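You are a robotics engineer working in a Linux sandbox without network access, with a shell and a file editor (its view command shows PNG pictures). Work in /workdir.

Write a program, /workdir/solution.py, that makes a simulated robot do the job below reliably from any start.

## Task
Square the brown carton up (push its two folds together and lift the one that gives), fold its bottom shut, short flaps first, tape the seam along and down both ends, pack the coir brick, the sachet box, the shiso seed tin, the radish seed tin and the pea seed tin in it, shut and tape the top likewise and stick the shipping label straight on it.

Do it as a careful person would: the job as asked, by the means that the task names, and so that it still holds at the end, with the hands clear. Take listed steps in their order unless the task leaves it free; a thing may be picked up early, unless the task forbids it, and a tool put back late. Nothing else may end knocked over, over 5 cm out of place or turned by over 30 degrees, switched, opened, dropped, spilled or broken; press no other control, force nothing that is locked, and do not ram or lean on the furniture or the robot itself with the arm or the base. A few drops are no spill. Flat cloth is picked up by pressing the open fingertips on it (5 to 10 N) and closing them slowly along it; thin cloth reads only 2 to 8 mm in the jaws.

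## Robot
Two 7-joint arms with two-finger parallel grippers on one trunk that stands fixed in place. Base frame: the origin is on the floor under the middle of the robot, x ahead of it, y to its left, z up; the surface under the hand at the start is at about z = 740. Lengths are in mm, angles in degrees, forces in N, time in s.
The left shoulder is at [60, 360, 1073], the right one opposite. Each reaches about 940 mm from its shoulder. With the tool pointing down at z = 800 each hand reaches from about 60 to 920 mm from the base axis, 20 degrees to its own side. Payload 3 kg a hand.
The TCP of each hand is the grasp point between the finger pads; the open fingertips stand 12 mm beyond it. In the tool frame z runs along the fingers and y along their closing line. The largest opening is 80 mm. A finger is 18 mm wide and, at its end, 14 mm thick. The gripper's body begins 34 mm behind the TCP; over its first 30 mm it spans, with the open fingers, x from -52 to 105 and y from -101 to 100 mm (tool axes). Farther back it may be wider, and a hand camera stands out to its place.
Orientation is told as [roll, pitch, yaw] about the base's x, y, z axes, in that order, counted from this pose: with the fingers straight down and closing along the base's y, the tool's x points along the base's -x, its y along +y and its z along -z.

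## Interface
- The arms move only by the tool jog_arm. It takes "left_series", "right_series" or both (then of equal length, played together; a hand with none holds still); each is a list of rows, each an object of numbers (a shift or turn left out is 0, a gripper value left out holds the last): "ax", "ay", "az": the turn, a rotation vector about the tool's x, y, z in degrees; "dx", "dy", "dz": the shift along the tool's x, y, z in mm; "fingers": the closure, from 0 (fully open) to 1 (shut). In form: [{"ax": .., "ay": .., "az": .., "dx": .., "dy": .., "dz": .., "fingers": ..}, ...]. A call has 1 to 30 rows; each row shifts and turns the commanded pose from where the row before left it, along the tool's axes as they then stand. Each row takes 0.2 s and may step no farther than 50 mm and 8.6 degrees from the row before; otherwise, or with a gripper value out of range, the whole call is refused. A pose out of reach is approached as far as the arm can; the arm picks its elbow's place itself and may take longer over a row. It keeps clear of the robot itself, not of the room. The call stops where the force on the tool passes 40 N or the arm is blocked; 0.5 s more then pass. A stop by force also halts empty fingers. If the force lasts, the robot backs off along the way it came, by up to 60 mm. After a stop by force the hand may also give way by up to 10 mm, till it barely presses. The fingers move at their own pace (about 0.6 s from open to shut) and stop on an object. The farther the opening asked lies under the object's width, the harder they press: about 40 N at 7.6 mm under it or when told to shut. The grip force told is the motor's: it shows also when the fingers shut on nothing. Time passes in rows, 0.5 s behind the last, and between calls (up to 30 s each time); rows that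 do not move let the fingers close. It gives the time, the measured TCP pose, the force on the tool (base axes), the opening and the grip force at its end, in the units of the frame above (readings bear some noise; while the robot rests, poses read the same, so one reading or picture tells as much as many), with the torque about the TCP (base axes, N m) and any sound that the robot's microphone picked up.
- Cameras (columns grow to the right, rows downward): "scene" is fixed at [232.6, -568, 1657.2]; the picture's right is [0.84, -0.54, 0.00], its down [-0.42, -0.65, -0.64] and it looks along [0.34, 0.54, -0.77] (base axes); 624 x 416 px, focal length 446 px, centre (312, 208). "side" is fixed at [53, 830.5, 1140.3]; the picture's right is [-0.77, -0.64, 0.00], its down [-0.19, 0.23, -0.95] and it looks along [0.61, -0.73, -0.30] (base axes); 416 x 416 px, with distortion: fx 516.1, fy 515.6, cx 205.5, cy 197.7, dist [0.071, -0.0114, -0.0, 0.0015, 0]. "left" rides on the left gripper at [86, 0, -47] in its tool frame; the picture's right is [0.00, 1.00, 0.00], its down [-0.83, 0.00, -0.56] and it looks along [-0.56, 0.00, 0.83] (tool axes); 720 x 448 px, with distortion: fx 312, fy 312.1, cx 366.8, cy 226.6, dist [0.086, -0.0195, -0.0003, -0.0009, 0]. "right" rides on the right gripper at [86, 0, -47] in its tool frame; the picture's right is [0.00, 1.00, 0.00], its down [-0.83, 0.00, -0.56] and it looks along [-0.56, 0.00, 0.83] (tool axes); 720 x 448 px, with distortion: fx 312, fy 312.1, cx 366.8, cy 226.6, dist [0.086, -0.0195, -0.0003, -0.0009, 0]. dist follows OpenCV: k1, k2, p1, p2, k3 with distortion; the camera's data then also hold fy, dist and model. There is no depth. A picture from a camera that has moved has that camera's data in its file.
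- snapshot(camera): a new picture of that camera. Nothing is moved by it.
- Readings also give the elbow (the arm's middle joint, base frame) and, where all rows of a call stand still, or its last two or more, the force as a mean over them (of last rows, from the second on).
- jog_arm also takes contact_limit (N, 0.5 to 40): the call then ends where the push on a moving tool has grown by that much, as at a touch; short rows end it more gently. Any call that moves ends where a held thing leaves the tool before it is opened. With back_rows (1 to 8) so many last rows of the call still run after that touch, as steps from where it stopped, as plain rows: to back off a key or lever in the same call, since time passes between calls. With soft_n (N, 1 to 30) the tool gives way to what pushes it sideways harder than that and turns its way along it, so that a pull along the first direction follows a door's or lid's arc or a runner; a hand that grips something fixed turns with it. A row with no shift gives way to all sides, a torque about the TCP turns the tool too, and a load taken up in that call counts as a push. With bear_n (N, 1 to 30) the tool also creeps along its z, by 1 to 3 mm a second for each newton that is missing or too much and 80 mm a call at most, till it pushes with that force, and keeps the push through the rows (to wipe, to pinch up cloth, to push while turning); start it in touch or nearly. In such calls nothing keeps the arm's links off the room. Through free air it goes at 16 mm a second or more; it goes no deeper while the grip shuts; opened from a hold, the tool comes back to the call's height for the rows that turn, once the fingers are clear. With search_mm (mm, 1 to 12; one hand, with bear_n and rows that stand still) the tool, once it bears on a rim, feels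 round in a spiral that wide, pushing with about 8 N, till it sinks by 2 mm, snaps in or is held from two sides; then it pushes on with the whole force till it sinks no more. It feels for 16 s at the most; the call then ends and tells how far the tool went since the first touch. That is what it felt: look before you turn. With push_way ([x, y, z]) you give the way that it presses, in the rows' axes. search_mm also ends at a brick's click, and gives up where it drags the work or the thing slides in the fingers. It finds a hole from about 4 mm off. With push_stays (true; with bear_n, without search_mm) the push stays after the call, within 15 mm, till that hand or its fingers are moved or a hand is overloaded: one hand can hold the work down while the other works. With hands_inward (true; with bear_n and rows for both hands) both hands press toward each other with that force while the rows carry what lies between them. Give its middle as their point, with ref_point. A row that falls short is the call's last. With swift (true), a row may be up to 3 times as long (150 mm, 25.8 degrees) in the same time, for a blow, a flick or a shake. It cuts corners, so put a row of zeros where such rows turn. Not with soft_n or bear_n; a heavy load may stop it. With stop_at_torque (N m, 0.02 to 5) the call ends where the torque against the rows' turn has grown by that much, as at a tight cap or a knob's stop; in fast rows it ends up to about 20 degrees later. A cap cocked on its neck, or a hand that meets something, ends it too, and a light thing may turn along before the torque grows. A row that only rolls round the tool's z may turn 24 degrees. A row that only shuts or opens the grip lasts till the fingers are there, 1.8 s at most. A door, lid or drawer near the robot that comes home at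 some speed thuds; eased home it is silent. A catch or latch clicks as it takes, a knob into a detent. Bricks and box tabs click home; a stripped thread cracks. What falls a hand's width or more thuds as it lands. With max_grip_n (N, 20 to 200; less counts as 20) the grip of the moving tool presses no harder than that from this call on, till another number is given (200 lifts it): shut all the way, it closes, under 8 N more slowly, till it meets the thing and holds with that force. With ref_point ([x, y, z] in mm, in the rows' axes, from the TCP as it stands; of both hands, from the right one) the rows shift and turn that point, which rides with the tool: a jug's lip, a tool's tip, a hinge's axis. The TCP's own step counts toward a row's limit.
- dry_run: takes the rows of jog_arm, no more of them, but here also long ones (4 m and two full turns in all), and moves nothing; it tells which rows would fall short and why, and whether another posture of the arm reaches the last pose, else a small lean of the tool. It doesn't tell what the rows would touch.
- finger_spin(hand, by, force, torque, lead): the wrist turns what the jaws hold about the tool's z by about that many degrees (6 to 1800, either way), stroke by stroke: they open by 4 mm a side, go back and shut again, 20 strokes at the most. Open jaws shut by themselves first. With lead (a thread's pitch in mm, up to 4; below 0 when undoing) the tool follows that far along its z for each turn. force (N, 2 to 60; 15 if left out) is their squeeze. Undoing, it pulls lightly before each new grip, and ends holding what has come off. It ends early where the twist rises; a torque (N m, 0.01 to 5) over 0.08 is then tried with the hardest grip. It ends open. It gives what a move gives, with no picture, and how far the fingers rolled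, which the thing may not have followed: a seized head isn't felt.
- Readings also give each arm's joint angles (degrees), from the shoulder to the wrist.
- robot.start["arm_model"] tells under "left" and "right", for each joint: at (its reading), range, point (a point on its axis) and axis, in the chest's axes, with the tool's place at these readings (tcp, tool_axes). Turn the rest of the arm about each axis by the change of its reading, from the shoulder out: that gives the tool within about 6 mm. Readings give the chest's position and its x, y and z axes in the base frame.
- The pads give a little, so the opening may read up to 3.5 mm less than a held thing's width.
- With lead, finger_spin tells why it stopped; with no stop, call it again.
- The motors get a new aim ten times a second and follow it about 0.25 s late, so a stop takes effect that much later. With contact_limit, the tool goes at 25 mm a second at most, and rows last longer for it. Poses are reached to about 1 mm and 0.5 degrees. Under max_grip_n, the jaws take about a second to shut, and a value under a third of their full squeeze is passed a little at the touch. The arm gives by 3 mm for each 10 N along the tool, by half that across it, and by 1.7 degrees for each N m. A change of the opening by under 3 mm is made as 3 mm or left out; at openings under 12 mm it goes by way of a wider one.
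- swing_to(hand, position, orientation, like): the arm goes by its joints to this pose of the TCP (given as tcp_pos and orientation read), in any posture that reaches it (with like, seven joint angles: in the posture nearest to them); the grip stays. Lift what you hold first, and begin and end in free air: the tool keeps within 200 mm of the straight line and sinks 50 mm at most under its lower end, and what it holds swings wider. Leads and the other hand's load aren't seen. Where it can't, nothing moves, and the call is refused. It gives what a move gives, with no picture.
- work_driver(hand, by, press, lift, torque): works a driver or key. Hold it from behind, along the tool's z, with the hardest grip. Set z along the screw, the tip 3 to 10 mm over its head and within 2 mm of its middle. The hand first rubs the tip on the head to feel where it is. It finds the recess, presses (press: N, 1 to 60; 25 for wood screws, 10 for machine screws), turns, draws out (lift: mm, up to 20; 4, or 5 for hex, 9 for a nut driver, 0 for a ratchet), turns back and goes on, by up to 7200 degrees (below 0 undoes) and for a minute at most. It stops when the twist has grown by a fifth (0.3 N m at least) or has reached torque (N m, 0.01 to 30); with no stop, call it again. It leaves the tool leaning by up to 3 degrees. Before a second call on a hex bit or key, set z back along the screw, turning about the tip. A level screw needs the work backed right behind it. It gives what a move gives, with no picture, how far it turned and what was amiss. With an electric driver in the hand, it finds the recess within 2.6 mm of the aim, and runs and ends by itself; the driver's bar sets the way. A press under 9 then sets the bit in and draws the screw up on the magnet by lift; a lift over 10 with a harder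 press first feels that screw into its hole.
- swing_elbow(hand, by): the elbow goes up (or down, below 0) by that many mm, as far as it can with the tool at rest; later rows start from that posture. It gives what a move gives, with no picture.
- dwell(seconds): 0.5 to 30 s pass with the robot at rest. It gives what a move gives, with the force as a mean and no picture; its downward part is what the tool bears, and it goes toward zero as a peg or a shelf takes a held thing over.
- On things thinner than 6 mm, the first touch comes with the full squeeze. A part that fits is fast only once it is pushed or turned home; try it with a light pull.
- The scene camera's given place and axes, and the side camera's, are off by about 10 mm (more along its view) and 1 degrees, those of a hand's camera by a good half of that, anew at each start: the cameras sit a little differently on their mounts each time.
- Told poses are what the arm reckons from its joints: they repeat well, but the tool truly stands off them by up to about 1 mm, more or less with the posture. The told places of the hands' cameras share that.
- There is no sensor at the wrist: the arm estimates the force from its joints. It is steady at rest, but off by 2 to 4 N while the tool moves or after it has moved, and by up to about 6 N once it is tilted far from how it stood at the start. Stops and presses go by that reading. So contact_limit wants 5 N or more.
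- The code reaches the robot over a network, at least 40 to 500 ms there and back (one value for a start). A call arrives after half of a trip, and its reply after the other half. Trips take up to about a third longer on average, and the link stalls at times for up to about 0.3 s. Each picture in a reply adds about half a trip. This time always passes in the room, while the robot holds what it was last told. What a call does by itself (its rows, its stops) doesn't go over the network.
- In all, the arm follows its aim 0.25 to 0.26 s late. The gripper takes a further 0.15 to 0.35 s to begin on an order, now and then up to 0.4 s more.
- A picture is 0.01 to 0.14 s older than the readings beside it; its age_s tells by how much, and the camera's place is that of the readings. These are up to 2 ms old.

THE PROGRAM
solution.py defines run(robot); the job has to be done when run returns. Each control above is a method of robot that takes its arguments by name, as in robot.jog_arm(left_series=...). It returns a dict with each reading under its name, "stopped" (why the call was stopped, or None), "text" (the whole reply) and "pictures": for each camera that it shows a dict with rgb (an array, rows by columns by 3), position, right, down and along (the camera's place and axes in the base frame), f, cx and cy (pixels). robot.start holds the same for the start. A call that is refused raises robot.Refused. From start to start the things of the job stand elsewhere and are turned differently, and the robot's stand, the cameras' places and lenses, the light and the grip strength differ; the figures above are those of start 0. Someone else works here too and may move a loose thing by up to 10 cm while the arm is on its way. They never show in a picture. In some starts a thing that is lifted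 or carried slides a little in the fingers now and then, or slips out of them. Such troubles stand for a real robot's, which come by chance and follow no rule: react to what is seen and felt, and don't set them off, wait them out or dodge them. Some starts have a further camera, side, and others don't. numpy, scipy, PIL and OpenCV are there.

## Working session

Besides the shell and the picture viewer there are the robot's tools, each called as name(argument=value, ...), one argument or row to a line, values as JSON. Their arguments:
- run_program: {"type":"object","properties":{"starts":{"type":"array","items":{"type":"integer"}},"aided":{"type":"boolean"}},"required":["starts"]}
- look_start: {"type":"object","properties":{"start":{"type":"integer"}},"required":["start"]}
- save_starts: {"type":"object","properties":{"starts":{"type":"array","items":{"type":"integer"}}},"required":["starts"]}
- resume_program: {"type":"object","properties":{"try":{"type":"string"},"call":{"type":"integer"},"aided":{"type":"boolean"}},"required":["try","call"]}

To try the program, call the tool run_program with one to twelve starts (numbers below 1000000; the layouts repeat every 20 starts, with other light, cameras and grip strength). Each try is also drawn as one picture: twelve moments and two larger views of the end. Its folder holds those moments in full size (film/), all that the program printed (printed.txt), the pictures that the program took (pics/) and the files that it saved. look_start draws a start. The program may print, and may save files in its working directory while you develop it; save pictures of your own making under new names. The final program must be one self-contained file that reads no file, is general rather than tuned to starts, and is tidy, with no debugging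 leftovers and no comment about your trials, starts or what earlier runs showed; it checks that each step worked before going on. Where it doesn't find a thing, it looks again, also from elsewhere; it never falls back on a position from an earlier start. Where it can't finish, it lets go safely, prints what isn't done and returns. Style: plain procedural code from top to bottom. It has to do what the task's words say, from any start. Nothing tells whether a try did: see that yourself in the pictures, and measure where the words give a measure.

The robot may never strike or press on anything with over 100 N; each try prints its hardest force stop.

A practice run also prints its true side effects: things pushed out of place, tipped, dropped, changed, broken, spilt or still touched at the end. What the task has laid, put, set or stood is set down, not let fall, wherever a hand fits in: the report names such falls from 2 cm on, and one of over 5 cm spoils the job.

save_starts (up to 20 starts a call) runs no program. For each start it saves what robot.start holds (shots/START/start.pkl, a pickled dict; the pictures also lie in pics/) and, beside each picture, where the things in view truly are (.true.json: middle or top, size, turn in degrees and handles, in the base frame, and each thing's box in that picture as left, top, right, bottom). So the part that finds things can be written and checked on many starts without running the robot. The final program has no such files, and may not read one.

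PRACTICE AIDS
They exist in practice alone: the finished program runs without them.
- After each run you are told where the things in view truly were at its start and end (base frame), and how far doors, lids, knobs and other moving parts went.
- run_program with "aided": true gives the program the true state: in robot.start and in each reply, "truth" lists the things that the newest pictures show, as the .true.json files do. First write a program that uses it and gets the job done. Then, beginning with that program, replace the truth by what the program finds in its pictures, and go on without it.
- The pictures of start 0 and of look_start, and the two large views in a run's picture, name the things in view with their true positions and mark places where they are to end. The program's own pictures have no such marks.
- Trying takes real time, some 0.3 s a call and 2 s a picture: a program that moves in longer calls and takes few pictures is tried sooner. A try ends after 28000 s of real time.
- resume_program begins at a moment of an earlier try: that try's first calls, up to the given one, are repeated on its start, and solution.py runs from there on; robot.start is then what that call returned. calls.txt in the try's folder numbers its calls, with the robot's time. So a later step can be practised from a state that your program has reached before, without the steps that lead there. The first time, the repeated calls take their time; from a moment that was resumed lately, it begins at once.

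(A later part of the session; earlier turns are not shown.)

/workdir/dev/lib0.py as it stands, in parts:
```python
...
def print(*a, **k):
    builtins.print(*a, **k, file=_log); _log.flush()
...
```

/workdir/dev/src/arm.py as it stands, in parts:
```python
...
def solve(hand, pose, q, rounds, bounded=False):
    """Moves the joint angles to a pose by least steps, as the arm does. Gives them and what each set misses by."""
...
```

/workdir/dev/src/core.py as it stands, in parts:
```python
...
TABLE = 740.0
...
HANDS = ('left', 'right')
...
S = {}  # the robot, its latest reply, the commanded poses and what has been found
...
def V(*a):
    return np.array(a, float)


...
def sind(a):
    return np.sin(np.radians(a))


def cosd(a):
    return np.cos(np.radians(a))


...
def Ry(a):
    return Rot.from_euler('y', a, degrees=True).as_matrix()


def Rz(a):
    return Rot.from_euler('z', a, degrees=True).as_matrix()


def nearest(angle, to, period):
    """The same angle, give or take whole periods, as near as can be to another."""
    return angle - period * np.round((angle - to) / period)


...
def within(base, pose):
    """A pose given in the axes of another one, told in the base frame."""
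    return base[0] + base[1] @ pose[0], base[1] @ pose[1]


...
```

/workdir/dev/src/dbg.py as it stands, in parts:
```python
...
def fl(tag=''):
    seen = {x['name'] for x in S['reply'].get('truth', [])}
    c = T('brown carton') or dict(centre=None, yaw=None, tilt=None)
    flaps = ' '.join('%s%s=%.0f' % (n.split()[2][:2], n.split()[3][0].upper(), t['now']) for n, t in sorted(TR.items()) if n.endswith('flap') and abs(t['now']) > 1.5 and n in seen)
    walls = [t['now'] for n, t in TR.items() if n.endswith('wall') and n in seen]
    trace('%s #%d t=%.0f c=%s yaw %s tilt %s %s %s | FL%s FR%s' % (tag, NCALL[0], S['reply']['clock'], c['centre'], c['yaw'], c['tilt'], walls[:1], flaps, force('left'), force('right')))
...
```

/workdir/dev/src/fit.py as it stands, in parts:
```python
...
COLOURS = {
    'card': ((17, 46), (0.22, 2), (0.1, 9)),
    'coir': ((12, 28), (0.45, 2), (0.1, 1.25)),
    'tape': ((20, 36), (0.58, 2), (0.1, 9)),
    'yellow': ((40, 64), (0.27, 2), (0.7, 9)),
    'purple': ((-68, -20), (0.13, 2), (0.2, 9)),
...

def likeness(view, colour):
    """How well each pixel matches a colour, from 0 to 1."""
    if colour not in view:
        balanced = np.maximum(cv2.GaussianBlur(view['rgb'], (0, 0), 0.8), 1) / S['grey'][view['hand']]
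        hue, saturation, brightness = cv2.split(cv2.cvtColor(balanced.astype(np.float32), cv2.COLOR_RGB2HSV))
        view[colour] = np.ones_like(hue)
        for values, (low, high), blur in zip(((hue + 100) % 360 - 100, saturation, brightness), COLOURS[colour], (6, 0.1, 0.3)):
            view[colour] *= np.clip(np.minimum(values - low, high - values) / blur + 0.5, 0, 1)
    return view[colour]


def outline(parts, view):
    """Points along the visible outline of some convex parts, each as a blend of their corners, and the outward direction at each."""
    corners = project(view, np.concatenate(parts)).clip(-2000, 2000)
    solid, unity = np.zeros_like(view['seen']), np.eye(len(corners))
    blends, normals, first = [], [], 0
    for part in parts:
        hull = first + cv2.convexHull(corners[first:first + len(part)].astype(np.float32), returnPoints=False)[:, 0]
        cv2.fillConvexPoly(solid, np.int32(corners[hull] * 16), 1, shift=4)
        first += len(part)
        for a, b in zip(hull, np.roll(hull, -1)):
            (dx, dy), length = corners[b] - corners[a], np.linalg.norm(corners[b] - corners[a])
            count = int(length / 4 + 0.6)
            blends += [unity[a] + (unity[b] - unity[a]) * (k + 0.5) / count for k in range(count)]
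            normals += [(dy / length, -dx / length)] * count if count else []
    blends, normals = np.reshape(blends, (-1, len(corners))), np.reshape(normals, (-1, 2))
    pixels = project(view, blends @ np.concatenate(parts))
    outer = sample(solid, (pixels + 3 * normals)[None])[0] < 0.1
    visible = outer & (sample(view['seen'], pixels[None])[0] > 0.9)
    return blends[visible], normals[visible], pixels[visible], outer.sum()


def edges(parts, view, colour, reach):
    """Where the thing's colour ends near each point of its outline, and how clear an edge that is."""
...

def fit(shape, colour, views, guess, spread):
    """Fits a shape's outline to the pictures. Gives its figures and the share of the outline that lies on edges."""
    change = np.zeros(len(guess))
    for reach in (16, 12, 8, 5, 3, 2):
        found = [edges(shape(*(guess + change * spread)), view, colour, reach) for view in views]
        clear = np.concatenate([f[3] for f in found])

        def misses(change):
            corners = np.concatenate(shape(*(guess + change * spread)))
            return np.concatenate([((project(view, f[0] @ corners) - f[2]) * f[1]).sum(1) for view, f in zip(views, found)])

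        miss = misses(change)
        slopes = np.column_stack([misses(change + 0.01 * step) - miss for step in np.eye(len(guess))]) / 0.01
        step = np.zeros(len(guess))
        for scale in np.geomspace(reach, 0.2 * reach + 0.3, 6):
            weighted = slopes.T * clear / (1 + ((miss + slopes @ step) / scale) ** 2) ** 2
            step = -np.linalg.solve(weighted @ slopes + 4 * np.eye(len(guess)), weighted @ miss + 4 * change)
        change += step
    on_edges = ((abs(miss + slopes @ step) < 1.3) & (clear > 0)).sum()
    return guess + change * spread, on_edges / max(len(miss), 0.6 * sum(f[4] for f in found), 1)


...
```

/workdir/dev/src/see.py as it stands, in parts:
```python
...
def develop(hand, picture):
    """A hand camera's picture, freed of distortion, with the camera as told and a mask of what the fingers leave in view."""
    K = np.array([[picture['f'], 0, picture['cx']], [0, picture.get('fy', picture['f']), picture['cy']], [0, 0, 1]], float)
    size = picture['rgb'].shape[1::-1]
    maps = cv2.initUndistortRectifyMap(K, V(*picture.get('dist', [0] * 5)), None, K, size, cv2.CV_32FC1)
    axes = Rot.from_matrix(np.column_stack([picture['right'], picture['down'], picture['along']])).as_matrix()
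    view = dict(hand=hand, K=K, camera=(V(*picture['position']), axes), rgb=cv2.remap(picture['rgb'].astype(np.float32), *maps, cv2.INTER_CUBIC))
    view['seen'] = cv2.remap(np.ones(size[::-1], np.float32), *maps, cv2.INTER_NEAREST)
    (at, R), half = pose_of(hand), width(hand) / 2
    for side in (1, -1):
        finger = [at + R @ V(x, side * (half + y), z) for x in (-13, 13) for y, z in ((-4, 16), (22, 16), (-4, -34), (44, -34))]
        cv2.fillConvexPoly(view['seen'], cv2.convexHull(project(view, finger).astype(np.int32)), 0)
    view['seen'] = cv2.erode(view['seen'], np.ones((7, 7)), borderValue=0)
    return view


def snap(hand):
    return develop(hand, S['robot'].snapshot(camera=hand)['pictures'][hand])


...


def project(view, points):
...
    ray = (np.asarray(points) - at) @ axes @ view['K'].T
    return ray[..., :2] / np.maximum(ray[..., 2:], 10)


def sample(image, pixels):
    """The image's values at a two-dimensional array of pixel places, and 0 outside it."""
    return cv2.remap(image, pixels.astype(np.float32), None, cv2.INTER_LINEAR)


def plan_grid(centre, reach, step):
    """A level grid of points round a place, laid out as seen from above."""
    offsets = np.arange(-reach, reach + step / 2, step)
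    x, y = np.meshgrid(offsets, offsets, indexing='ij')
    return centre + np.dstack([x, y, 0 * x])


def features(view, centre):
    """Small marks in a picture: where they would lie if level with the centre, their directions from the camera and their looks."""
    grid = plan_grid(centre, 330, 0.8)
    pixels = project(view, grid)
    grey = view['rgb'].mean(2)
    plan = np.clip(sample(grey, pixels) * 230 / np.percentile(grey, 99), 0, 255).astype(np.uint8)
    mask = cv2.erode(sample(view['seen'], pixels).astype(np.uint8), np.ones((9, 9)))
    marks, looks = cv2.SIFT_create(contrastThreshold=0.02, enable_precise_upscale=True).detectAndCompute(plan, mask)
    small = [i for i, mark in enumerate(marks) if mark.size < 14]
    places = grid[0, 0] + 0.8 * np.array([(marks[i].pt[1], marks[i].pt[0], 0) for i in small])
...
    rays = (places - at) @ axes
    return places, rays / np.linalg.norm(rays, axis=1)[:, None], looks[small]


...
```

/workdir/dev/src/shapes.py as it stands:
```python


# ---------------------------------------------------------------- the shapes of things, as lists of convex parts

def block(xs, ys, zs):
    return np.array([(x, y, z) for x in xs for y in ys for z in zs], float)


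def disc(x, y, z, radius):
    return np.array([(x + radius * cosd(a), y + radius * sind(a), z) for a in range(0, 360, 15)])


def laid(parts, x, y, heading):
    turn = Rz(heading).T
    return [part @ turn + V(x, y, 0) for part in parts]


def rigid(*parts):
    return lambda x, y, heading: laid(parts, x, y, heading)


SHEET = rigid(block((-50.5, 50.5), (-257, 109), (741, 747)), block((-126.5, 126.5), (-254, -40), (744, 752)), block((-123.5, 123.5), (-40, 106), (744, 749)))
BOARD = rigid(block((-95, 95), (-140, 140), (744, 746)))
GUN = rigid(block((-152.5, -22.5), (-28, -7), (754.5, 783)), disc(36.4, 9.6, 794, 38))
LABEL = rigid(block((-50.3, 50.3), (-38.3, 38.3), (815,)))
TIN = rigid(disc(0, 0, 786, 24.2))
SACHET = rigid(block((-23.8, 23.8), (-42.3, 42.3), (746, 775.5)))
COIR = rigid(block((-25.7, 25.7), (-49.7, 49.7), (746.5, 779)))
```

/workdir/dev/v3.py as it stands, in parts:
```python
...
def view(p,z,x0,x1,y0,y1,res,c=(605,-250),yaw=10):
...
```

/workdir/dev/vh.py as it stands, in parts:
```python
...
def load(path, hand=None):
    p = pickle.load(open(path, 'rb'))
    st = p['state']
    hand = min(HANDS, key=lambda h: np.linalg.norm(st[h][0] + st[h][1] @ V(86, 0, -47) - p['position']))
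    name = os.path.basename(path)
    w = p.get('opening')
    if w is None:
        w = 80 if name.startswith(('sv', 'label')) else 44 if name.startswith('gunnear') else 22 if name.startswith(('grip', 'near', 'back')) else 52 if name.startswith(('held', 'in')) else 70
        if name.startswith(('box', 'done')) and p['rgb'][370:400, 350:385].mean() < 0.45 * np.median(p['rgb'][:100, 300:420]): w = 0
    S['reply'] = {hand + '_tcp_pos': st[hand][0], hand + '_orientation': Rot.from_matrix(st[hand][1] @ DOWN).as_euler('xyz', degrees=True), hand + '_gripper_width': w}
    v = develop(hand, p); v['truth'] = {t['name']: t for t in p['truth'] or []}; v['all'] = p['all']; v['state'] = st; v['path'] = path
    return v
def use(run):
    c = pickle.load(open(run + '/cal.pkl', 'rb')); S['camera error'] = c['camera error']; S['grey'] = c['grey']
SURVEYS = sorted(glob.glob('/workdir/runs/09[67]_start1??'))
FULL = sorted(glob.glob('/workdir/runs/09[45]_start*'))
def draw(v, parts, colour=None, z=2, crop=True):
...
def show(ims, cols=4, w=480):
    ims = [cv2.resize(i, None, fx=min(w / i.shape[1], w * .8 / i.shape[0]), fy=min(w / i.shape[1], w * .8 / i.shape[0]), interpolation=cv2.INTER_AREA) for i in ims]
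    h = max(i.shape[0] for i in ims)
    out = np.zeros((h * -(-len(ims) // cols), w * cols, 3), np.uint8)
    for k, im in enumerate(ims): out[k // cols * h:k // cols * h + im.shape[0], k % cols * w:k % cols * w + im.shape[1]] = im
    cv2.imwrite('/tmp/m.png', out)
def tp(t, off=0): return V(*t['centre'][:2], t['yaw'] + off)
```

```bash
cd /workdir/dev; cat > c6.py <<'EOF'
exec(open('/workdir/dev/vh.py').read())
L = lambda x, y, h, z: laid([block((-50.3, 50.3), (-38.3, 38.3), (z,))], x, y, h)
for run in SURVEYS:
    use(run); out = []
    for f in sorted(glob.glob(run + '/sv[1-5]r.pkl')) + glob.glob(run + '/label*.pkl'):
        v = load(f); g = np.r_[tp(v['all']['shipping label'], 90), 815]
        p, q = fit(L, 'white', [v], g, V(10, 10, 5, 10)); out.append('%5.1f %2d' % (p[3] - 815, min(99, q * 100)))
    print(run[-3:], ' | '.join(out), S['camera error']['right'])
EOF
python3 c6.py
```

```text
100   1.3 99 |   0.1 95 |   1.1 99 |   0.4 99 |  -0.3 99 |  -0.1 98 [ 3.5 -3.2  0.7  0.3  0.1  0.2]
101   1.1 97 |   0.8 98 |   1.5 99 |   0.7 99 |   0.4 98 |   1.1 98 [ 0.2 -3.7  4.9  0.6 -0.2  0.4]
102   1.7 97 |  -0.0 96 |   1.6 99 |   0.8 99 |   0.2 96 |   0.7 98 [-3.8  1.9  6.8  0.6 -0.2 -0.5]
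103  11.1 99 |   9.6 96 |   9.1 99 |  10.4 99 |   9.4 99 |  10.1 99 [-3.4  4.7  1.2 -0.2 -0.4  0.1]
104  -1.2 99 |  -2.2 95 |  -0.2 99 |  -2.1 99 |  -3.0 98 |  -2.1 98 [ 1.3 -3.8 -1.6  0.4 -0.  -0.4]
105  -2.4 97 |  -4.3 98 |  -2.1 98 |  -2.9 99 |  -3.8 99 |  -3.6 98 [-2.9 -0.8 -0.7  0.2 -0.  -0. ]
106  -5.6 99 |  -8.4 96 |  -4.3 99 |  -6.5 99 |  -9.1 99 |  -8.6 98 [ 3.4  2.8 -5.2 -0.2  0.1 -0.1]
107   0.6 97 |  -0.2 96 |   1.2 99 |   0.1 99 |  -0.5 96 |   0.2 98 [ 5.2  3.6  4.1 -0.2  0.2 -0.1]
108   1.5 97 |  -0.4 94 |   1.4 99 |   0.5 99 |  -0.2 99 |  -0.3 98 [ 0.4 -1.4 -0.5  0.2 -0.1 -0. ]
109   1.0 97 |  -1.1 95 |   1.1 99 |   0.1 99 |  -0.7 97 |  -0.2 98 [-1.2  6.2 -2.   0.  -0.1  0.1]
110  -0.3 99 |  -3.3 98 |  -0.4 99 |  -2.4 99 |  -3.6 73 |  -3.9 98 [-1.2 -0.7 -4.1  0.6 -0.3 -0.2]
111  -0.9 99 |  -2.4 95 |  -0.7 99 |  -2.0 99 |  -3.2 99 |  -2.9 98 [ 0.1 -1.  -2.3 -0.  -0.5 -0.4]
112   1.2 99 |   0.8 94 |   1.7 99 |   0.3 99 |   1.0 96 |   0.7 98 [-1.3 -1.4  0.2 -0.3  0.4 -0. ]
113   0.7 99 |  -1.4 96 |   0.5 99 |  -1.7 99 |  -2.4 96 |  -1.1 98 [-2.9 -2.9 -0.9  0.1 -0.1 -0.1]
114   3.3 99 |   1.6 96 |   2.3 99 |   2.7 99 |   1.6 99 |   1.2 98 [-1.7 -2.5  3.5  0.4  0.1  0.3]
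115   1.5 99 |   0.1 96 |   1.9 99 |   1.0 99 |   0.0 97 |   0.2 98 [ 1.1  0.9 -0.8  0.3 -0.1  0.5]
116   3.2 98 |   2.0 95 |   3.5 99 |   2.6 99 |   1.7 97 |   2.3 99 [ 1.4  2.6  0.   0.1  0.2 -0. ]
117   2.3 99 |   1.3 96 |   2.0 99 |   1.8 99 |   1.0 97 |   2.2 98 [ 2.6  0.4  6.9  0.2  0.1 -0.1]
118   1.7 99 |   0.2 96 |   2.2 99 |   0.5 99 |  -0.6 99 |   0.8 98 [-1.1  2.3 -1.   0.   0.1  0.3]
119  -0.6 98 |  -2.4 96 |   0.3 99 |  -1.6 99 |  -2.6 96 |  -2.1 98 [-1.5  0.2 -8.  -0.1  0.2 -0.2]
```

```bash
cd /workdir/dev; cp src/see.py see_sift.py; python3 - <<'EOF'
s=open('src/see.py').read()
s=s[:s.index("def features(")].rstrip()+'\n'
s=s.replace("""def camera_of(view, error=None):
    error = S['camera error'][view['hand']] if error is None else error
    return within(view['camera'], (error[:3], Rot.from_rotvec(np.radians(error[3:])).as_matrix()))
""","""def corrected(view, error):
    \"\"\"The same picture, with its camera shifted and turned by six figures.\"\"\"
    return dict(view, camera=within(view['camera'], (error[:3], Rot.from_rotvec(np.radians(error[3:])).as_matrix())))
""")
s=s.replace("    at, axes = camera_of(view)\n    ray","    at, axes = view['camera']\n    ray")
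s=s.replace("camera=(V(*picture['position']), axes), rgb=cv2.remap(picture['rgb'].astype(np.float32), *maps, cv2.INTER_CUBIC))","camera=(V(*picture['position']), axes), likeness={})\n    view['rgb'] = cv2.remap(picture['rgb'].astype(np.float32), *maps, cv2.INTER_CUBIC)")
s=s.replace("    return develop(hand, S['robot'].snapshot(camera=hand)['pictures'][hand])","    return corrected(develop(hand, S['robot'].snapshot(camera=hand)['pictures'][hand]), S['camera error'][hand])")
open('src/see.py','w').write(s)
s=open('src/fit.py').read()
a=s.index("def likeness("); b=s.index("def outline(")
s=s[:a]+'''def likeness(view, colour):
    """How well each pixel matches a colour, from 0 to 1."""
    if colour not in view['likeness']:
        balanced = np.maximum(cv2.GaussianBlur(view['rgb'], (0, 0), 0.8), 1) / S['grey'][view['hand']]
        hue, saturation, brightness = cv2.split(cv2.cvtColor(balanced.astype(np.float32), cv2.COLOR_RGB2HSV))
        ranges = zip(((hue + 100) % 360 - 100, saturation, brightness), COLOURS[colour], (6, 0.1, 0.3))
        view['likeness'][colour] = np.prod([np.clip(np.minimum(value - low, high - value) / blur + 0.5, 0, 1) for value, (low, high), blur in ranges], 0)
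    return view['likeness'][colour]


'''+s[b:]
a=s.index("def fit(")
s=s[:a]+'''def fit_all(things, guesses, views, camera_spread=np.zeros(6)):
    """Fits the outlines of things to the pictures. Gives their figures, the camera's error and the share of outline that lies on edges."""
    guess, spread = np.concatenate([*guesses, np.zeros(6)]), np.concatenate([*(thing['spread'] for thing in things), camera_spread])
    cuts, change = np.cumsum([len(figures) for figures in guesses]), np.zeros(len(guess))

    def scene(change):
        *figures, error = np.split(guess + change * spread, cuts)
        cameras = [corrected(view, error) for view in views]
        return [(parts, view, colour) for parts, colour in [(t['shape'](*f), t['colour']) for t, f in zip(things, figures)] for view in cameras]

    def misses(change):
        return np.concatenate([((project(view, blends @ np.concatenate(parts)) - pixels) * normals).sum(1)
                               for (parts, view, _), (blends, normals, pixels, *_) in zip(scene(change), found)])

    for reach in (16, 12, 8, 5, 3, 2):
        found = [edges(*sight, reach) for sight in scene(change)]
        clear, miss = np.concatenate([edge[3] for edge in found]), misses(change)
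        slopes = np.column_stack([misses(change + 0.01 * step) - miss if step @ spread else 0 * miss for step in np.eye(len(guess))]) / 0.01
        step = np.zeros(len(guess))
        for scale in np.geomspace(reach, 0.2 * reach + 0.3, 6):
            weighted = slopes.T * clear / (1 + ((miss + slopes @ step) / scale) ** 2) ** 2
            step = -np.linalg.solve(weighted @ slopes + 4 * np.eye(len(guess)), weighted @ miss + 4 * change)
        change += step
    on_edges = ((abs(miss + slopes @ step) < 1.3) & (clear > 0)).sum()
    *figures, error = np.split(guess + change * spread, cuts)
    return figures, error, on_edges / max(len(miss), 0.6 * sum(edge[4] for edge in found), 1)


def fit(thing, guess, views):
    figures, _, share = fit_all([thing], [guess], views)
    return share / thing['clear'], figures[0]


def likely_places(thing, guess, views, reach, turn):
    """The few places and headings within reach at which most of a thing falls on its colour."""
    offsets = plan_grid(V(0, 0, 0), reach, max(reach / 22, 4)).reshape(-1, 3)
    rng, best = np.random.default_rng(0), []
    for by in np.linspace(-turn, turn, 2 * int(np.ceil(turn / 12)) + 1):
        parts = thing['shape'](*guess[:2], guess[2] + by, *guess[3:])
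        points = np.concatenate([rng.dirichlet(np.full(len(part), 1.5 / len(part)), 120 // len(parts)) @ part for part in parts])
        pixels = [project(view, points + offsets[:, None]) for view in views]
        seen = sum(sample(view['seen'], px).mean(1) for view, px in zip(views, pixels))
        score = sum(sample(likeness(view, thing['colour']) * view['seen'], px).mean(1) for view, px in zip(views, pixels)) / (seen + 0.3)
        for k in range(2):
            top = np.argmax(score)
            best.append((score[top], guess + np.pad([*offsets[top, :2], by], (0, len(guess) - 3))))
            score[np.linalg.norm(offsets - offsets[top], axis=1) < 40] = 0
    return [place for score, place in sorted(best, key=lambda entry: -entry[0])[:5]]


def locate(thing, guess, views, reach=130, turn=36):
    """Finds a thing near where it is guessed to be. Gives how well it fits, near 1 if well, and its figures: x, y, heading and any more."""
    fits = [fit(thing, V(*guess), views)]
    if fits[0][0] < 0.9:
        fits += [fit(thing, start, views) for start in likely_places(thing, V(*guess), views, reach, turn)]
    return fit(thing, max(fits, key=lambda result: result[0])[1], views)
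'''
open('src/fit.py','w').write(s)
s=open('src/shapes.py').read()
s=s[:s.index("def rigid(")]+'''def rigid(colour, clear, *parts):
    """A thing of one colour that lies level; clear is the share of its outline that stands out."""
    return dict(shape=lambda x, y, heading: laid(parts, x, y, heading), colour=colour, clear=clear, spread=V(20, 20, 10))


SHEET = rigid('card', 0.85, block((-50.5, 50.5), (-257, 109), (741, 747)), block((-126.5, 126.5), (-254, -40), (744, 752)),
              block((-123.5, 123.5), (-40, 106), (744, 749)))
BOARD = rigid('pale', 0.75, block((-95, 95), (-140, 140), (744, 746)))
GUN = rigid('red', 0.95, block((-152.5, -22.5), (-28, -7), (754.5, 783)), disc(36.4, 9.6, 794, 38))
LABEL = rigid('white', 0.95, block((-50.3, 50.3), (-38.3, 38.3), (815,)))
LOOKS = {
    'coir brick': rigid('coir', 0.68, block((-25.7, 25.7), (-49.7, 49.7), (746.5, 779))),
    'sachet box': rigid('yellow', 0.95, block((-23.8, 23.8), (-42.3, 42.3), (746, 775.5))),
    'shiso seed tin': rigid('purple', 0.9, disc(0, 0, 786, 24.2)),
    'radish seed tin': rigid('red', 0.9, disc(0, 0, 786, 24.2)),
    'pea seed tin': rigid('green', 0.9, disc(0, 0, 786, 24.2)),
}
'''
open('src/shapes.py','w').write(s)
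s=open('vh.py').read()
s=s.replace("v = develop(hand, p);","v = corrected(develop(hand, p), S['camera error'][hand]);")
open('vh.py','w').write(s)
EOF
cat > c7.py <<'EOF'
exec(open('/workdir/dev/vh.py').read())
from multiprocessing import Pool
def job(run):
    use(run); old = dict(S['camera error']); out = []
    for h in HANDS:
        S['camera error'][h] = np.zeros(6)
        vs = [load('%s/sv%d%s.pkl' % (run, k, h[0])) for k in range(6)]
        A = vs[-1]['all']; t = time.time()
        things = [(LOOKS[n], tp(A[n])) for n in LOOKS] if h == 'left' else [(GUN, tp(A['red tape gun'])), (LABEL, tp(A['shipping label'], 90))]
        things.append((SHEET, tp(A['brown carton'], 90)))
        g = [locate(th, p, vs[1:2])[1] if th is not SHEET else p for th, p in things]
        figs, e, q = fit_all([th for th, p in things], g, vs, V(5, 5, 7, .6, .6, .6))
        figs2, e2, q2 = fit_all([th for th, p in things], figs, [corrected(v, e) for v in vs], V(5, 5, 7, .6, .6, .6))
        S['camera error'][h] = e + e2
        err = np.array([f - p for f, (th, p) in zip(figs2, things)])[:, :2]
        out.append('%s q %.2f %.2f step2 %.1f d %s err %s %.1fs' % (h[0], q, q2, abs(e2[:3]).max(), (e + e2 - old[h]), err[:-1].mean(0), time.time() - t))
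    pickle.dump({k: S[k] for k in ('camera error', 'grey')}, open(run + '/cal2.pkl', 'wb'))
    return run[-3:] + ' ' + ' | '.join(out)
with Pool(2) as p:
    R = p.map(job, SURVEYS + FULL)
    for l in R[:20]: print(l)
EOF
python3 c7.py
```

```text
100 l q 0.54 0.54 step2 0.2 d [-1.4  2.6 -6.2  0.5  0.3  0.2] err [0.5 0.8] 1.3s | r q 0.62 0.61 step2 0.1 d [ 0.3 -0.3  0.4 -0.1 -0.   0.3] err [ 0.  -0.1] 0.7s
101 l q 0.54 0.55 step2 0.0 d [-0.9  0.7 -1.5  0.2  0.1  0.2] err [-0.6 -1. ] 1.0s | r q 0.57 0.57 step2 0.2 d [ 0.2 -1.2  1.  -0.2 -0.   0.5] err [ 0.4 -1.6] 0.7s
102 l q 0.48 0.48 step2 0.3 d [-0.6 -1.2  1.5 -0.2  0.1 -0.5] err [0.2 0.7] 1.3s | r q 0.63 0.63 step2 0.1 d [ 0.1 -0.2  0.2 -0.  -0.   0.5] err [-0.9  0.6] 0.8s
103 l q 0.63 0.62 step2 0.3 d [-0.9  0.4  0.   0.1  0.2  0.1] err [-1.2  0.3] 1.1s | r q 0.43 0.43 step2 0.1 d [ 0.8  0.3 10.2  0.1 -0.1  0.2] err [-0.1  0.1] 0.8s
104 l q 0.64 0.64 step2 0.1 d [-0.8  0.4 -2.1  0.   0.1  0.2] err [ 0.8 -0.2] 1.4s | r q 0.61 0.62 step2 0.2 d [-0.6  1.1 -2.8  0.2  0.1 -0.1] err [ 1.  -0.3] 0.6s
105 l q 0.59 0.59 step2 0.0 d [-1.3  0.2 -0.1  0.   0.2  0.3] err [-0.5  1. ] 1.3s | r q 0.56 0.56 step2 0.4 d [-1.6  0.7 -4.3  0.1  0.3 -0.1] err [-0.4  0.2] 0.6s
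106 l q 0.56 0.56 step2 0.2 d [-1.4 -0.1  3.3  0.   0.3  0. ] err [-1.   1.2] 1.1s | r q 0.58 0.58 step2 0.1 d [ 0.6  0.9 -9.   0.2 -0.1  0.4] err [ 0.6 -0. ] 0.9s
107 l q 0.49 0.49 step2 0.0 d [ 0.8 -0.4 -1.5 -0.1 -0.2  0. ] err [-0.4  0.9] 1.4s | r q 0.61 0.61 step2 0.1 d [ 1.2  1.3  0.5  0.3 -0.2 -0. ] err [-0.1  0.5] 0.7s
108 l q 0.59 0.59 step2 0.4 d [-1.8  1.  -3.   0.2  0.3  0.1] err [0.8 0.5] 1.4s | r q 0.61 0.61 step2 0.0 d [ 0.1 -0.   0.  -0.   0.   0.1] err [-0.2  0.3] 0.7s
109 l q 0.47 0.47 step2 0.2 d [-0.5  1.   0.2  0.2  0.1 -0.1] err [ 2.4 -1. ] 1.2s | r q 0.66 0.66 step2 0.2 d [ 0.5  1.1  0.1  0.2 -0.1  0.1] err [0.9 0.6] 0.7s
110 l q 0.70 0.71 step2 0.1 d [-0.5  1.3  0.5  0.3  0.1  0.2] err [0.9 0.4] 1.0s | r q 0.49 0.49 step2 0.4 d [-0.1  0.7 -4.4  0.2  0.1  0.2] err [0.4 0.2] 0.6s
111 l q 0.58 0.58 step2 0.2 d [-0.9 -0.6  3.4 -0.2  0.2  0. ] err [-0.2  0.4] 1.5s | r q 0.52 0.52 step2 0.1 d [ 0.5 -0.6 -2.4 -0.1 -0.1  0.1] err [-0.   0.4] 0.8s
112 l q 0.48 0.48 step2 0.1 d [-0.7  0.5 -2.5  0.   0.1 -0. ] err [ 1.4 -0.4] 1.2s | r q 0.56 0.56 step2 0.2 d [-1.  -1.2  0.8 -0.3  0.1  0.2] err [0.2 0.4] 0.6s
113 l q 0.52 0.52 step2 0.1 d [ 0.1 -1.   0.1 -0.2 -0.  -0. ] err [0.6 0.3] 1.1s | r q 0.60 0.60 step2 0.1 d [ 0.8 -0.8 -1.1 -0.1 -0.1  0.3] err [0.7 0.2] 0.7s
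114 l q 0.57 0.57 step2 0.1 d [-1.   0.7  0.3  0.1  0.2  0.2] err [-0.6 -1. ] 1.1s | r q 0.48 0.48 step2 0.1 d [-0.   0.7  1.4  0.1  0.   0.1] err [ 0.1 -0.3] 0.7s
115 l q 0.54 0.54 step2 0.1 d [ 0.2  0.6 -2.9  0.1 -0.   0. ] err [ 0.4 -0.6] 1.1s | r q 0.57 0.56 step2 0.1 d [ 0.3  0.5  0.4  0.1 -0.   0.3] err [0.1 0.1] 0.7s
116 l q 0.59 0.59 step2 0.1 d [-0.6  0.9 -0.9  0.1  0.1  0.2] err [-0.  -0.5] 1.2s | r q 0.60 0.60 step2 0.1 d [ 0.5 -0.1  2.7  0.  -0.1 -0.1] err [ 0.2 -0.6] 0.6s
117 l q 0.60 0.61 step2 0.4 d [-1.5 -0.6 -5.2 -0.2  0.3 -0.1] err [-0.5  0.1] 1.2s | r q 0.58 0.58 step2 0.1 d [ 1.2  0.6  2.3  0.1 -0.2  0. ] err [-0.7  0.3] 0.8s
118 l q 0.50 0.50 step2 0.1 d [-0.9  0.6  2.1  0.2  0.2 -0.2] err [ 0.8 -0.3] 1.5s | r q 0.60 0.60 step2 0.2 d [ 0.7  1.1  0.7  0.2 -0.1 -0.2] err [1.4 0.1] 0.6s
119 l q 0.57 0.57 step2 0.1 d [-0.8  0.4 -4.4  0.1  0.2  0.1] err [ 0.1 -0.2] 1.3s | r q 0.65 0.65 step2 0.0 d [ 0.1  1.2 -2.2  0.2  0.  -0. ] err [ 0.8 -0.4] 0.9s
```

```bash
cd /workdir/dev; sed -i "s#run + '/cal.pkl'#run + '/cal2.pkl'#" vh.py; cat >> vh.py <<'EOF'
HALF_LENGTH, HALF_WIDTH, BOTTOM_UP, UPRIGHT = 113.75, 78.5, 918.75, 845.5
def carton_truth(v):
    A, st = v['all'], v['state']; c = A['brown carton']; h = nearest(c['yaw'], st['heading'], 180)
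    p = V(*c['centre'][:2], 0); side = np.sign((Rz(h).T @ (p - st['centre']))[1]); ctr = p - Rz(h) @ V(0, side * 77, 0); shear = 0
    for wn in ('right', 'left'):
        o = Rz(h).T @ (V(*A['brown carton %s wall' % wn]['centre'][:2], 0) - ctr)
        if abs(abs(o[0]) - 112) < 8 and abs(o[1]) < 3 and 'brown carton %s wall' % wn in v['truth2']:
            d = o[0] - np.sign(o[0]) * 112; ctr = ctr + Rz(h) @ V(d, 0, 0); shear = -np.degrees(d / 77 * side); break
    which = 'bottom' if st['top'] > 900 else 'top'; fl = [np.nan] * 4
    for wn in ('front', 'back', 'left', 'right'):
        n = 'brown carton %s %s flap' % (wn, which); t = A.get(n)
        if t and n in v['truth2']:
            o = Rz(h).T @ (V(*t['centre'][:2], 0) - ctr)
            fl[(0 if o[1] > 0 else 1) if wn in ('front', 'back') else (2 if o[0] < 0 else 3)] = t['now']
    return np.r_[ctr[:2], h, shear, fl]
def pair(f):
    vs = [load(f), load(f[:-5] + 'r.pkl')]; vs[1]['truth2'] = {**vs[0]['truth'], **vs[1]['truth']}; S['top'] = vs[1]['state']['top']
    return vs
EOF
cat > c8.py <<'EOF'
exec(open('/workdir/dev/vh.py').read())
def shape(x, y, heading, shear, f0, f1, f2, f3, a, b, z0, top, ll, sl, lr, sr):
    parts = [block((-a, a), (-b, b), (z0, S['top'] + top))]
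    for angle, turn, hinge, half, drop, reach in zip((f0, f1, f2, f3), (90, -90, 180, 0), (77, 77, 112, 112), (ll, ll, sl, sl), (1.75, 1.75, 5.75, 5.75), (lr, lr, sr, sr)):
        parts.append((block((-1.75, 1.75), (-half, half), (0, reach)) @ Ry(-angle).T + V(hinge, 0, S['top'] - drop)) @ Rz(turn).T)
    return laid([part + np.outer(part[:, 1], V(np.tan(np.radians(shear)), 0, 0)) for part in parts], x, y, heading)
dims = V(113.75, 78.5, 740, 0, 108, 72, 75, 75)
th = dict(shape=shape, colour='card', clear=1, spread=np.r_[20, 20, 10, 3, [20] * 4, [2] * 8])
R = {True: [], False: []}
for run in FULL[-5:] + FULL[:1]:
    use(run)
    for f in sorted(glob.glob(run + '/box*l.pkl')):
        vs = pair(f); g = carton_truth(vs[1])
        if np.isnan(g).any(): continue
        q, p = fit(th, np.r_[g, dims], vs); q, p = fit(th, p, vs)
        R[S['top'] > 900].append(np.r_[p[:8] - g, p[8:], q, (g[4:6] < 60).all(), (g[6:8] < 60).all()])
for k, r in R.items():
    r = np.array(r); print(k, len(r), '\n', np.median(r, 0), '\n', r.std(0))
    print(' long out', np.median(r[r[:, -2] > 0], 0), '\n short out', np.median(r[r[:, -1] > 0], 0))
EOF
python3 c8.py
```

```text
True 37 
 [ -0.4   0.   -0.    0.2   0.1   0.1  -1.1  -0.2 111.8  77.8 738.7  -0.8 107.6  72.4  75.   75.    0.9   1.    0. ] 
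 [2.2 3.1 0.2 2.6 4.1 4.3 3.9 3.5 0.4 0.8 0.9 1.2 1.5 0.3 0.6 0.5 0.  0.5 0.5]
 long out [ -0.9   0.2  -0.1   0.2   0.4   0.2  -0.    0.4 111.7  77.8 738.6  -0.1 108.2  72.   75.8  75.    0.9   1.    1. ] 
 short out [ -1.3   0.4  -0.1   0.2   1.2  -0.3  -0.2   0.6 111.5  77.9 738.6   0.  110.3  72.2  75.7  75.6   0.9   1.    1. ]
False 36 
 [ -0.1  -0.1   0.   -0.2   0.6   0.4   0.8   0.6 112.   78.2 739.7  -0.2 106.9  72.1  75.   75.    0.9   1.    1. ] 
 [1.  0.6 0.3 0.6 6.9 1.6 3.8 3.3 0.3 0.7 0.6 1.7 1.8 1.4 0.4 0.7 0.  0.5 0.5]
 long out [ -0.3  -0.1   0.   -0.1   0.3   0.7   0.3   0.9 112.   78.2 740.   -0.1 106.4  72.   74.7  75.1   0.9   1.    1. ] 
 short out [ -0.5  -0.1   0.1   0.1   0.2   0.7   0.2   0.9 112.   78.2 740.   -0.  106.5  71.5  74.7  75.3   0.9   1.    1. ]
```

```bash
cd /workdir/dev; cat >> src/shapes.py <<'EOF'


def tube_shape(x, y, heading, lean):
    """The opened carton, lying on an end wall with its long walls leaning. x and y are those of its middle at height 900."""
    parts = [block((-50.5, 50.5), (-78.5, 78.5), (0, 226)), block((-125, 125), (-78.5, 78.5), (4, 222)), block((-123, 123), (-73, 73), (0, 226))]
    slant = np.array([(1, 0, 0), (0, 1, 0), (0, sind(lean), cosd(lean))])
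    return laid([part @ slant + V(0, (TABLE - 900) * slant[2, 1] / slant[2, 2], TABLE) for part in parts], x, y, heading)


def carton_shape(x, y, heading, shear, *flaps):
    """The standing carton, its end walls skewed by shear, with the angles of the two long flaps and the two short ones on top."""
    parts = [block((-112, 112), (-78, 78), (TABLE - 0.5, S['top']))]
    for angle, turn, (hinge, drop, half) in zip(flaps, (90, -90, 180, 0), [(77, 1.75, 107.5)] * 2 + [(112, 5.75, 72)] * 2):
        parts.append((block((-1.75, 1.75), (-half, half), (0, 75)) @ Ry(-angle).T + V(hinge, 0, S['top'] - drop)) @ Rz(turn).T)
    return laid([part + np.outer(part[:, 1], V(sind(shear), 0, 0)) for part in parts], x, y, heading)


TUBE = dict(shape=tube_shape, colour='card', clear=0.9, spread=V(20, 20, 10, 10))
CARTON = dict(shape=carton_shape, colour='card', clear=0.9, spread=V(20, 20, 10, 3, 15, 15, 15, 15))
ON_END = rigid('card', 0.9, block((-52.75, 125), (-78, 78), (TABLE, 966)))


def coverage(parts, views, colour):
    """The pixels of this colour that the parts cover, less those of other colours."""
    total = 0
    for view in views:
        solid = np.zeros_like(view['seen'])
        for part in parts:
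            cv2.fillConvexPoly(solid, cv2.convexHull(np.int32(project(view, part).clip(-2000, 2000) * 16)), 1, shift=4)
        total += np.vdot(solid * view['seen'], likeness(view, colour) - 0.5)
    return total


def locate_carton(guess, views):
    """Finds the standing carton, then tries every angle for each of its flaps."""
    quality, figures = locate(CARTON, guess, views)
    for k in range(4, 8):
        trials = [np.where(np.arange(8) == k, angle, figures) for angle in [figures[k], *range(-90, 91, 6)]]
        scores = [coverage(carton_shape(*trial), views, 'card') for trial in trials]
        if max(scores) > scores[0] + 150:
            figures = trials[np.argmax(scores)]
    return fit(CARTON, figures, views)
EOF
cat > c9.py <<'EOF'
exec(open('/workdir/dev/vh.py').read())
from multiprocessing import Pool
def job(run):
    use(run); out = []; rng = np.random.default_rng(0)
    for f in sorted(glob.glob(run + '/box*l.pkl')):
        vs = pair(f); g = carton_truth(vs[1]); t = time.time()
        g0 = np.nan_to_num(g, nan=88) + np.r_[rng.uniform(-1, 1, 3) * (90, 90, 25) * rng.choice([.1, 1]), 0, rng.uniform(-15, 15, 4)]; g0[3] = 0; g0[4:] = np.minimum(g0[4:], 90)
        if rng.random() < .3: g0[4 + rng.integers(4)] = rng.uniform(-70, 90)
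        q, p = locate_carton(g0, vs)
        out.append((f[14:], q, p - g, g, time.time() - t))
    for f in sorted(glob.glob(run + '/tube*l.pkl')):
        vs = pair(f); c = vs[1]['all']['brown carton']; h = nearest(c['yaw'] + 90, 0, 180)
        g = np.r_[(V(*c['centre'][:2], 0) - Rz(h) @ V(0, 77 / sind(c['tilt']) - (900 - c['centre'][2]) / np.tan(np.radians(c['tilt'])), 0))[:2], h, 90 - c['tilt']]
        q, p = locate(TUBE, g + V(30, -40, 10, -10), vs); print(f[14:], round(q, 2), p - g, g)
    return out
with Pool(2) as p: R = sum(p.map(job, FULL), [])
E = np.array([r[2] for r in R]); print(len(R), 'median abs', np.nanmedian(abs(E), 0), '95%', np.nanpercentile(abs(E), 95, 0), 'q', np.percentile([r[1] for r in R], [0, 5, 50]).round(2) * 100, 't', np.mean([r[4] for r in R]))
for f, q, e, g, t in R:
    if q < .85 or (abs(e) > V(2.6, 2.6, 1.2, 2, 12, 12, 12, 12)).any(): print(f, round(q, 2), e, g[2:])
EOF
python3 c9.py | cut -c1-170 | head -70
```

```text
094_start27/tube065l.pkl 0.78 [-1.2  0.3  0.  -1.1] [485.   95.4   0.   17. ]
094_start34/tube065l.pkl 0.8 [-0.2 -0.3  0.2 -1.6] [603.   55.5   0.   16. ]
095_start34/tube065l.pkl 0.8 [-0.8  1.4 -0.  -1.5] [573.1  58.9   1.   18. ]
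094_start30/tube065l.pkl 0.8 [-1.4  3.1 -0.2 -0.5] [631.  190.5   0.   16. ]
094_start33/tube065l.pkl 0.81 [-1.   2.  -0.5 -1. ] [501.   44.5   0.   16. ]
095_start30/tube066l.pkl 0.82 [-1.2  2.  -0.5 -0.8] [601.1 191.4   1.   17. ]
095_start33/tube074l.pkl 0.83 [-1.1  1.6  0.2 -1.6] [501.   45.4   0.   17. ]multiprocessing.pool.RemoteTraceback: 
"""
Traceback (most recent call last):
  File "/workdir/dev/c9.py", line 14, in job
    q, p = locate(TUBE, g + V(30, -40, 10, -10), vs); print(f[14:], round(q, 2), p - g, g)
           ~~~~~~^^^^^^^^^^^^^^^^^^^^^^^^^^^^^^^^^^^
  File "fit", line 118, in locate
  File "fit", line 95, in fit
  File "fit", line 81, in fit_all
  File "fit", line 52, in edges
  File "fit", line 40, in outline
ValueError: cannot convert float NaN to integer
"""

The above exception was the direct cause of the following exception:

Traceback (most recent call last):
  File "/workdir/dev/c9.py", line 16, in <module>
    with Pool(2) as p: R = sum(p.map(job, FULL), [])
                               ~~~~~^^^^^^^^^^^
ValueError: cannot convert float NaN to integer
```

```bash
cd /workdir/dev; sed -i "s#        g = np.r_\[(V(\*c\['centre'\]\[:2\], 0) - Rz(h)#        if c['tilt'] < 30: print(f[14:], 'flat', locate(TUBE, V(*c['centre'][:2], 0, 17), vs)); continue\n&#; s#print(f\[14:\], round(q, 2), p - g, g)#q < .75 and &#" c9.py; python3 c9.py | cut -c1-170 | head -70
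```

```text
095_start22/tube066l.pkl flat (np.float64(0.06027727546714888), array([574.2, 127.7, -13.2,  20.4]))
87 median abs [0.6 0.4 0.3 0.3 1.  1.3 1.  1.3] 95% [ 2.5  1.5  0.8  1.6 12.   8.7 11.1  7.9] q [74. 84. 98.] t 0.33186198377061166
094_start27/box105l.pkl 0.89 [-1.  -1.1 -0.4 -0.7 99.6 -0.1  0.6 -0.6] [  1.    1.  -50.3 -49.8   0.1   0. ]
095_start27/box177l.pkl 0.93 [ -0.9  -0.5  -0.3   0.2   0.5   0.4 -25.1   2.1] [-49.    0.8  46.7  46.3  88.7  87.9]
095_start27/box659l.pkl 0.92 [ -0.6  -1.5  -0.1  -0.4   1.6   0.3 -19.7   2.4] [-49.   -1.3  40.9  37.1  88.3  87.6]
095_start27/box732l.pkl 0.9 [-1.  -0.4 -0.  -0.5 18.5  8.5 -6.8 -0.6] [-49.   -1.3  90.3  90.3  90.2  90.2]
095_start27/box753l.pkl 0.84 [-0.5 -0.3  0.2 -0.1 -0.9  7.5 -4.5 -5.6] [40.  -1.4 90.2 90.3 90.  90. ]
095_start27/box771l.pkl 0.75 [ 0.5 -0.9 -0.2 -0.9  2.1  3.4  1.1 -6.7] [-55.   -1.   90.3  90.2  90.   90. ]
095_start30/box101l.pkl 1.04 [-8.6 11.7 -0.9  9.6  0.7  0.5 -1.4 -0. ] [-50.    0.    1.4   1.4   0.1   0. ]
095_start30/box106l.pkl 1.03 [-8.7 11.8 -0.8  9.5  0.8  0.5 -1.1 -0.1] [-50.    0.    1.4   1.4   0.1   0. ]
095_start30/box156l.pkl 1.03 [ -0.8  -0.2  -0.    0.2   0.4  -0.2 -23.9   3.2] [-54.   -0.4  48.2  42.2  88.1  86.9]
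095_start30/box256l.pkl 0.91 [ 0.1  0.1  0.3  0.4 14.2 10.5 -0.5 -0.1] [40.  -0.2 90.3 90.2 90.  90. ]
095_start30/box290l.pkl 0.99 [-0.3 -0.6 -0.   0.   0.9 13.6  0.1 -5.1] [-50.   -0.2  90.2  90.2  89.9  89.9]
095_start34/box101l.pkl 0.98 [-4.6  7.3 -0.1  6.1 -0.3 -5.9 -2.3 -0.1] [-50.    0.    1.4   1.4   0.4   0. ]
095_start34/box106l.pkl 1.01 [-4.5  7.3 -0.1  6.1 -0.6 -5.7 -2.4 -0.2] [-50.    0.    1.4   1.4   0.4   0. ]
095_start34/box154l.pkl 1.01 [  0.5   0.1  -0.4  -0.1  -0.2  -0.7 -12.5   1.9] [-50.    1.5  48.8  48.1  88.7  88.1]
095_start34/box234l.pkl 0.99 [ 0.3 -1.   0.1  0.2 15.6 -2.1 -0.  -6.8] [40.   0.9 90.3 90.2 90.  90. ]
095_start34/box625l.pkl 0.93 [  1.2   1.    0.2   0.1   1.7   0.7   2.4 -19.1] [-50.   -1.4  41.9  36.7  88.5  87.4]
095_start34/box693l.pkl 0.84 [ 0.9  0.9  0.1  0.3  6.8 13.5 -5.9 -5.6] [-50.   -1.4  90.3  90.3  90.   90. ]
095_start34/box711l.pkl 0.84 [ 0.7  0.4  0.5 -0.5 12.2  4.1 -4.7 -5.5] [40.  -1.4 90.2 90.3 90.  90. ]
095_start34/box729l.pkl 0.75 [ 2.6  0.7  0.5 -0.1 -0.8 -2.2  1.1 -3.8] [-56.   -1.6  90.3  90.2  90.   90. ]
095_start34/box748l.pkl 0.74 [ 1.   1.4  0.   0.   7.8 -1.2 -5.5 -3.4] [-50.   -1.4  90.3  90.1  89.9  89.9]
095_start34/box813l.pkl 0.84 [ 1.2  0.9 -0.1  0.1  1.3 -2.   1.3 -0.9] [-50.   -1.4  90.3  90.3  90.   90. ]
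```

```bash
cd /workdir/dev; cat > c10.py <<'EOF'
exec(open('/workdir/dev/vh.py').read())
ims = []
for f, th, g in [('095_start30/tube066', TUBE, V(601, 191, 1, 17)), ('094_start27/box105', CARTON, None), ('095_start34/box748', CARTON, None), ('095_start27/end417', ON_END, V(0,0,0))]:
    use('/workdir/runs/' + f.split('/')[0]); vs = pair('/workdir/runs/%sl.pkl' % f)
    if th is ON_END: q, p = locate(th, V(*vs[1]['state']['centre'][:2], 0), vs); print(vs[1]['state']['centre'], vs[1]['all']['brown carton'])
    elif g is None: g = carton_truth(vs[1]); q, p = locate_carton(g, vs)
    else: q, p = locate(th, g, vs)
    print(q, p)
    ims += [draw(v, th['shape'](*p), 'card', 2) for v in vs]
show(ims, 4, 470)
EOF
python3 c10.py
```

```text
0.8192090395480226 [599.9 193.4   0.5  16.2]
0.8916323731138546 [479.   35.9   0.6   0.3  49.3 -49.9   0.7  -0.6]
0.7305555555555555 [571.3 -13.5 -50.   -1.4  97.7  89.   91.   89.3]
[474.  38.   0.] {'name': 'brown carton', 'centre': [476.0, -19.0, 853.0], 'size': [220.0, 101.0, 4.0], 'yaw': 91.0, 'tilt': 88, 'foot_top_z': [744.0, 963.0]}
0.8570554025099479 [400.5  56.4   1.7]
```

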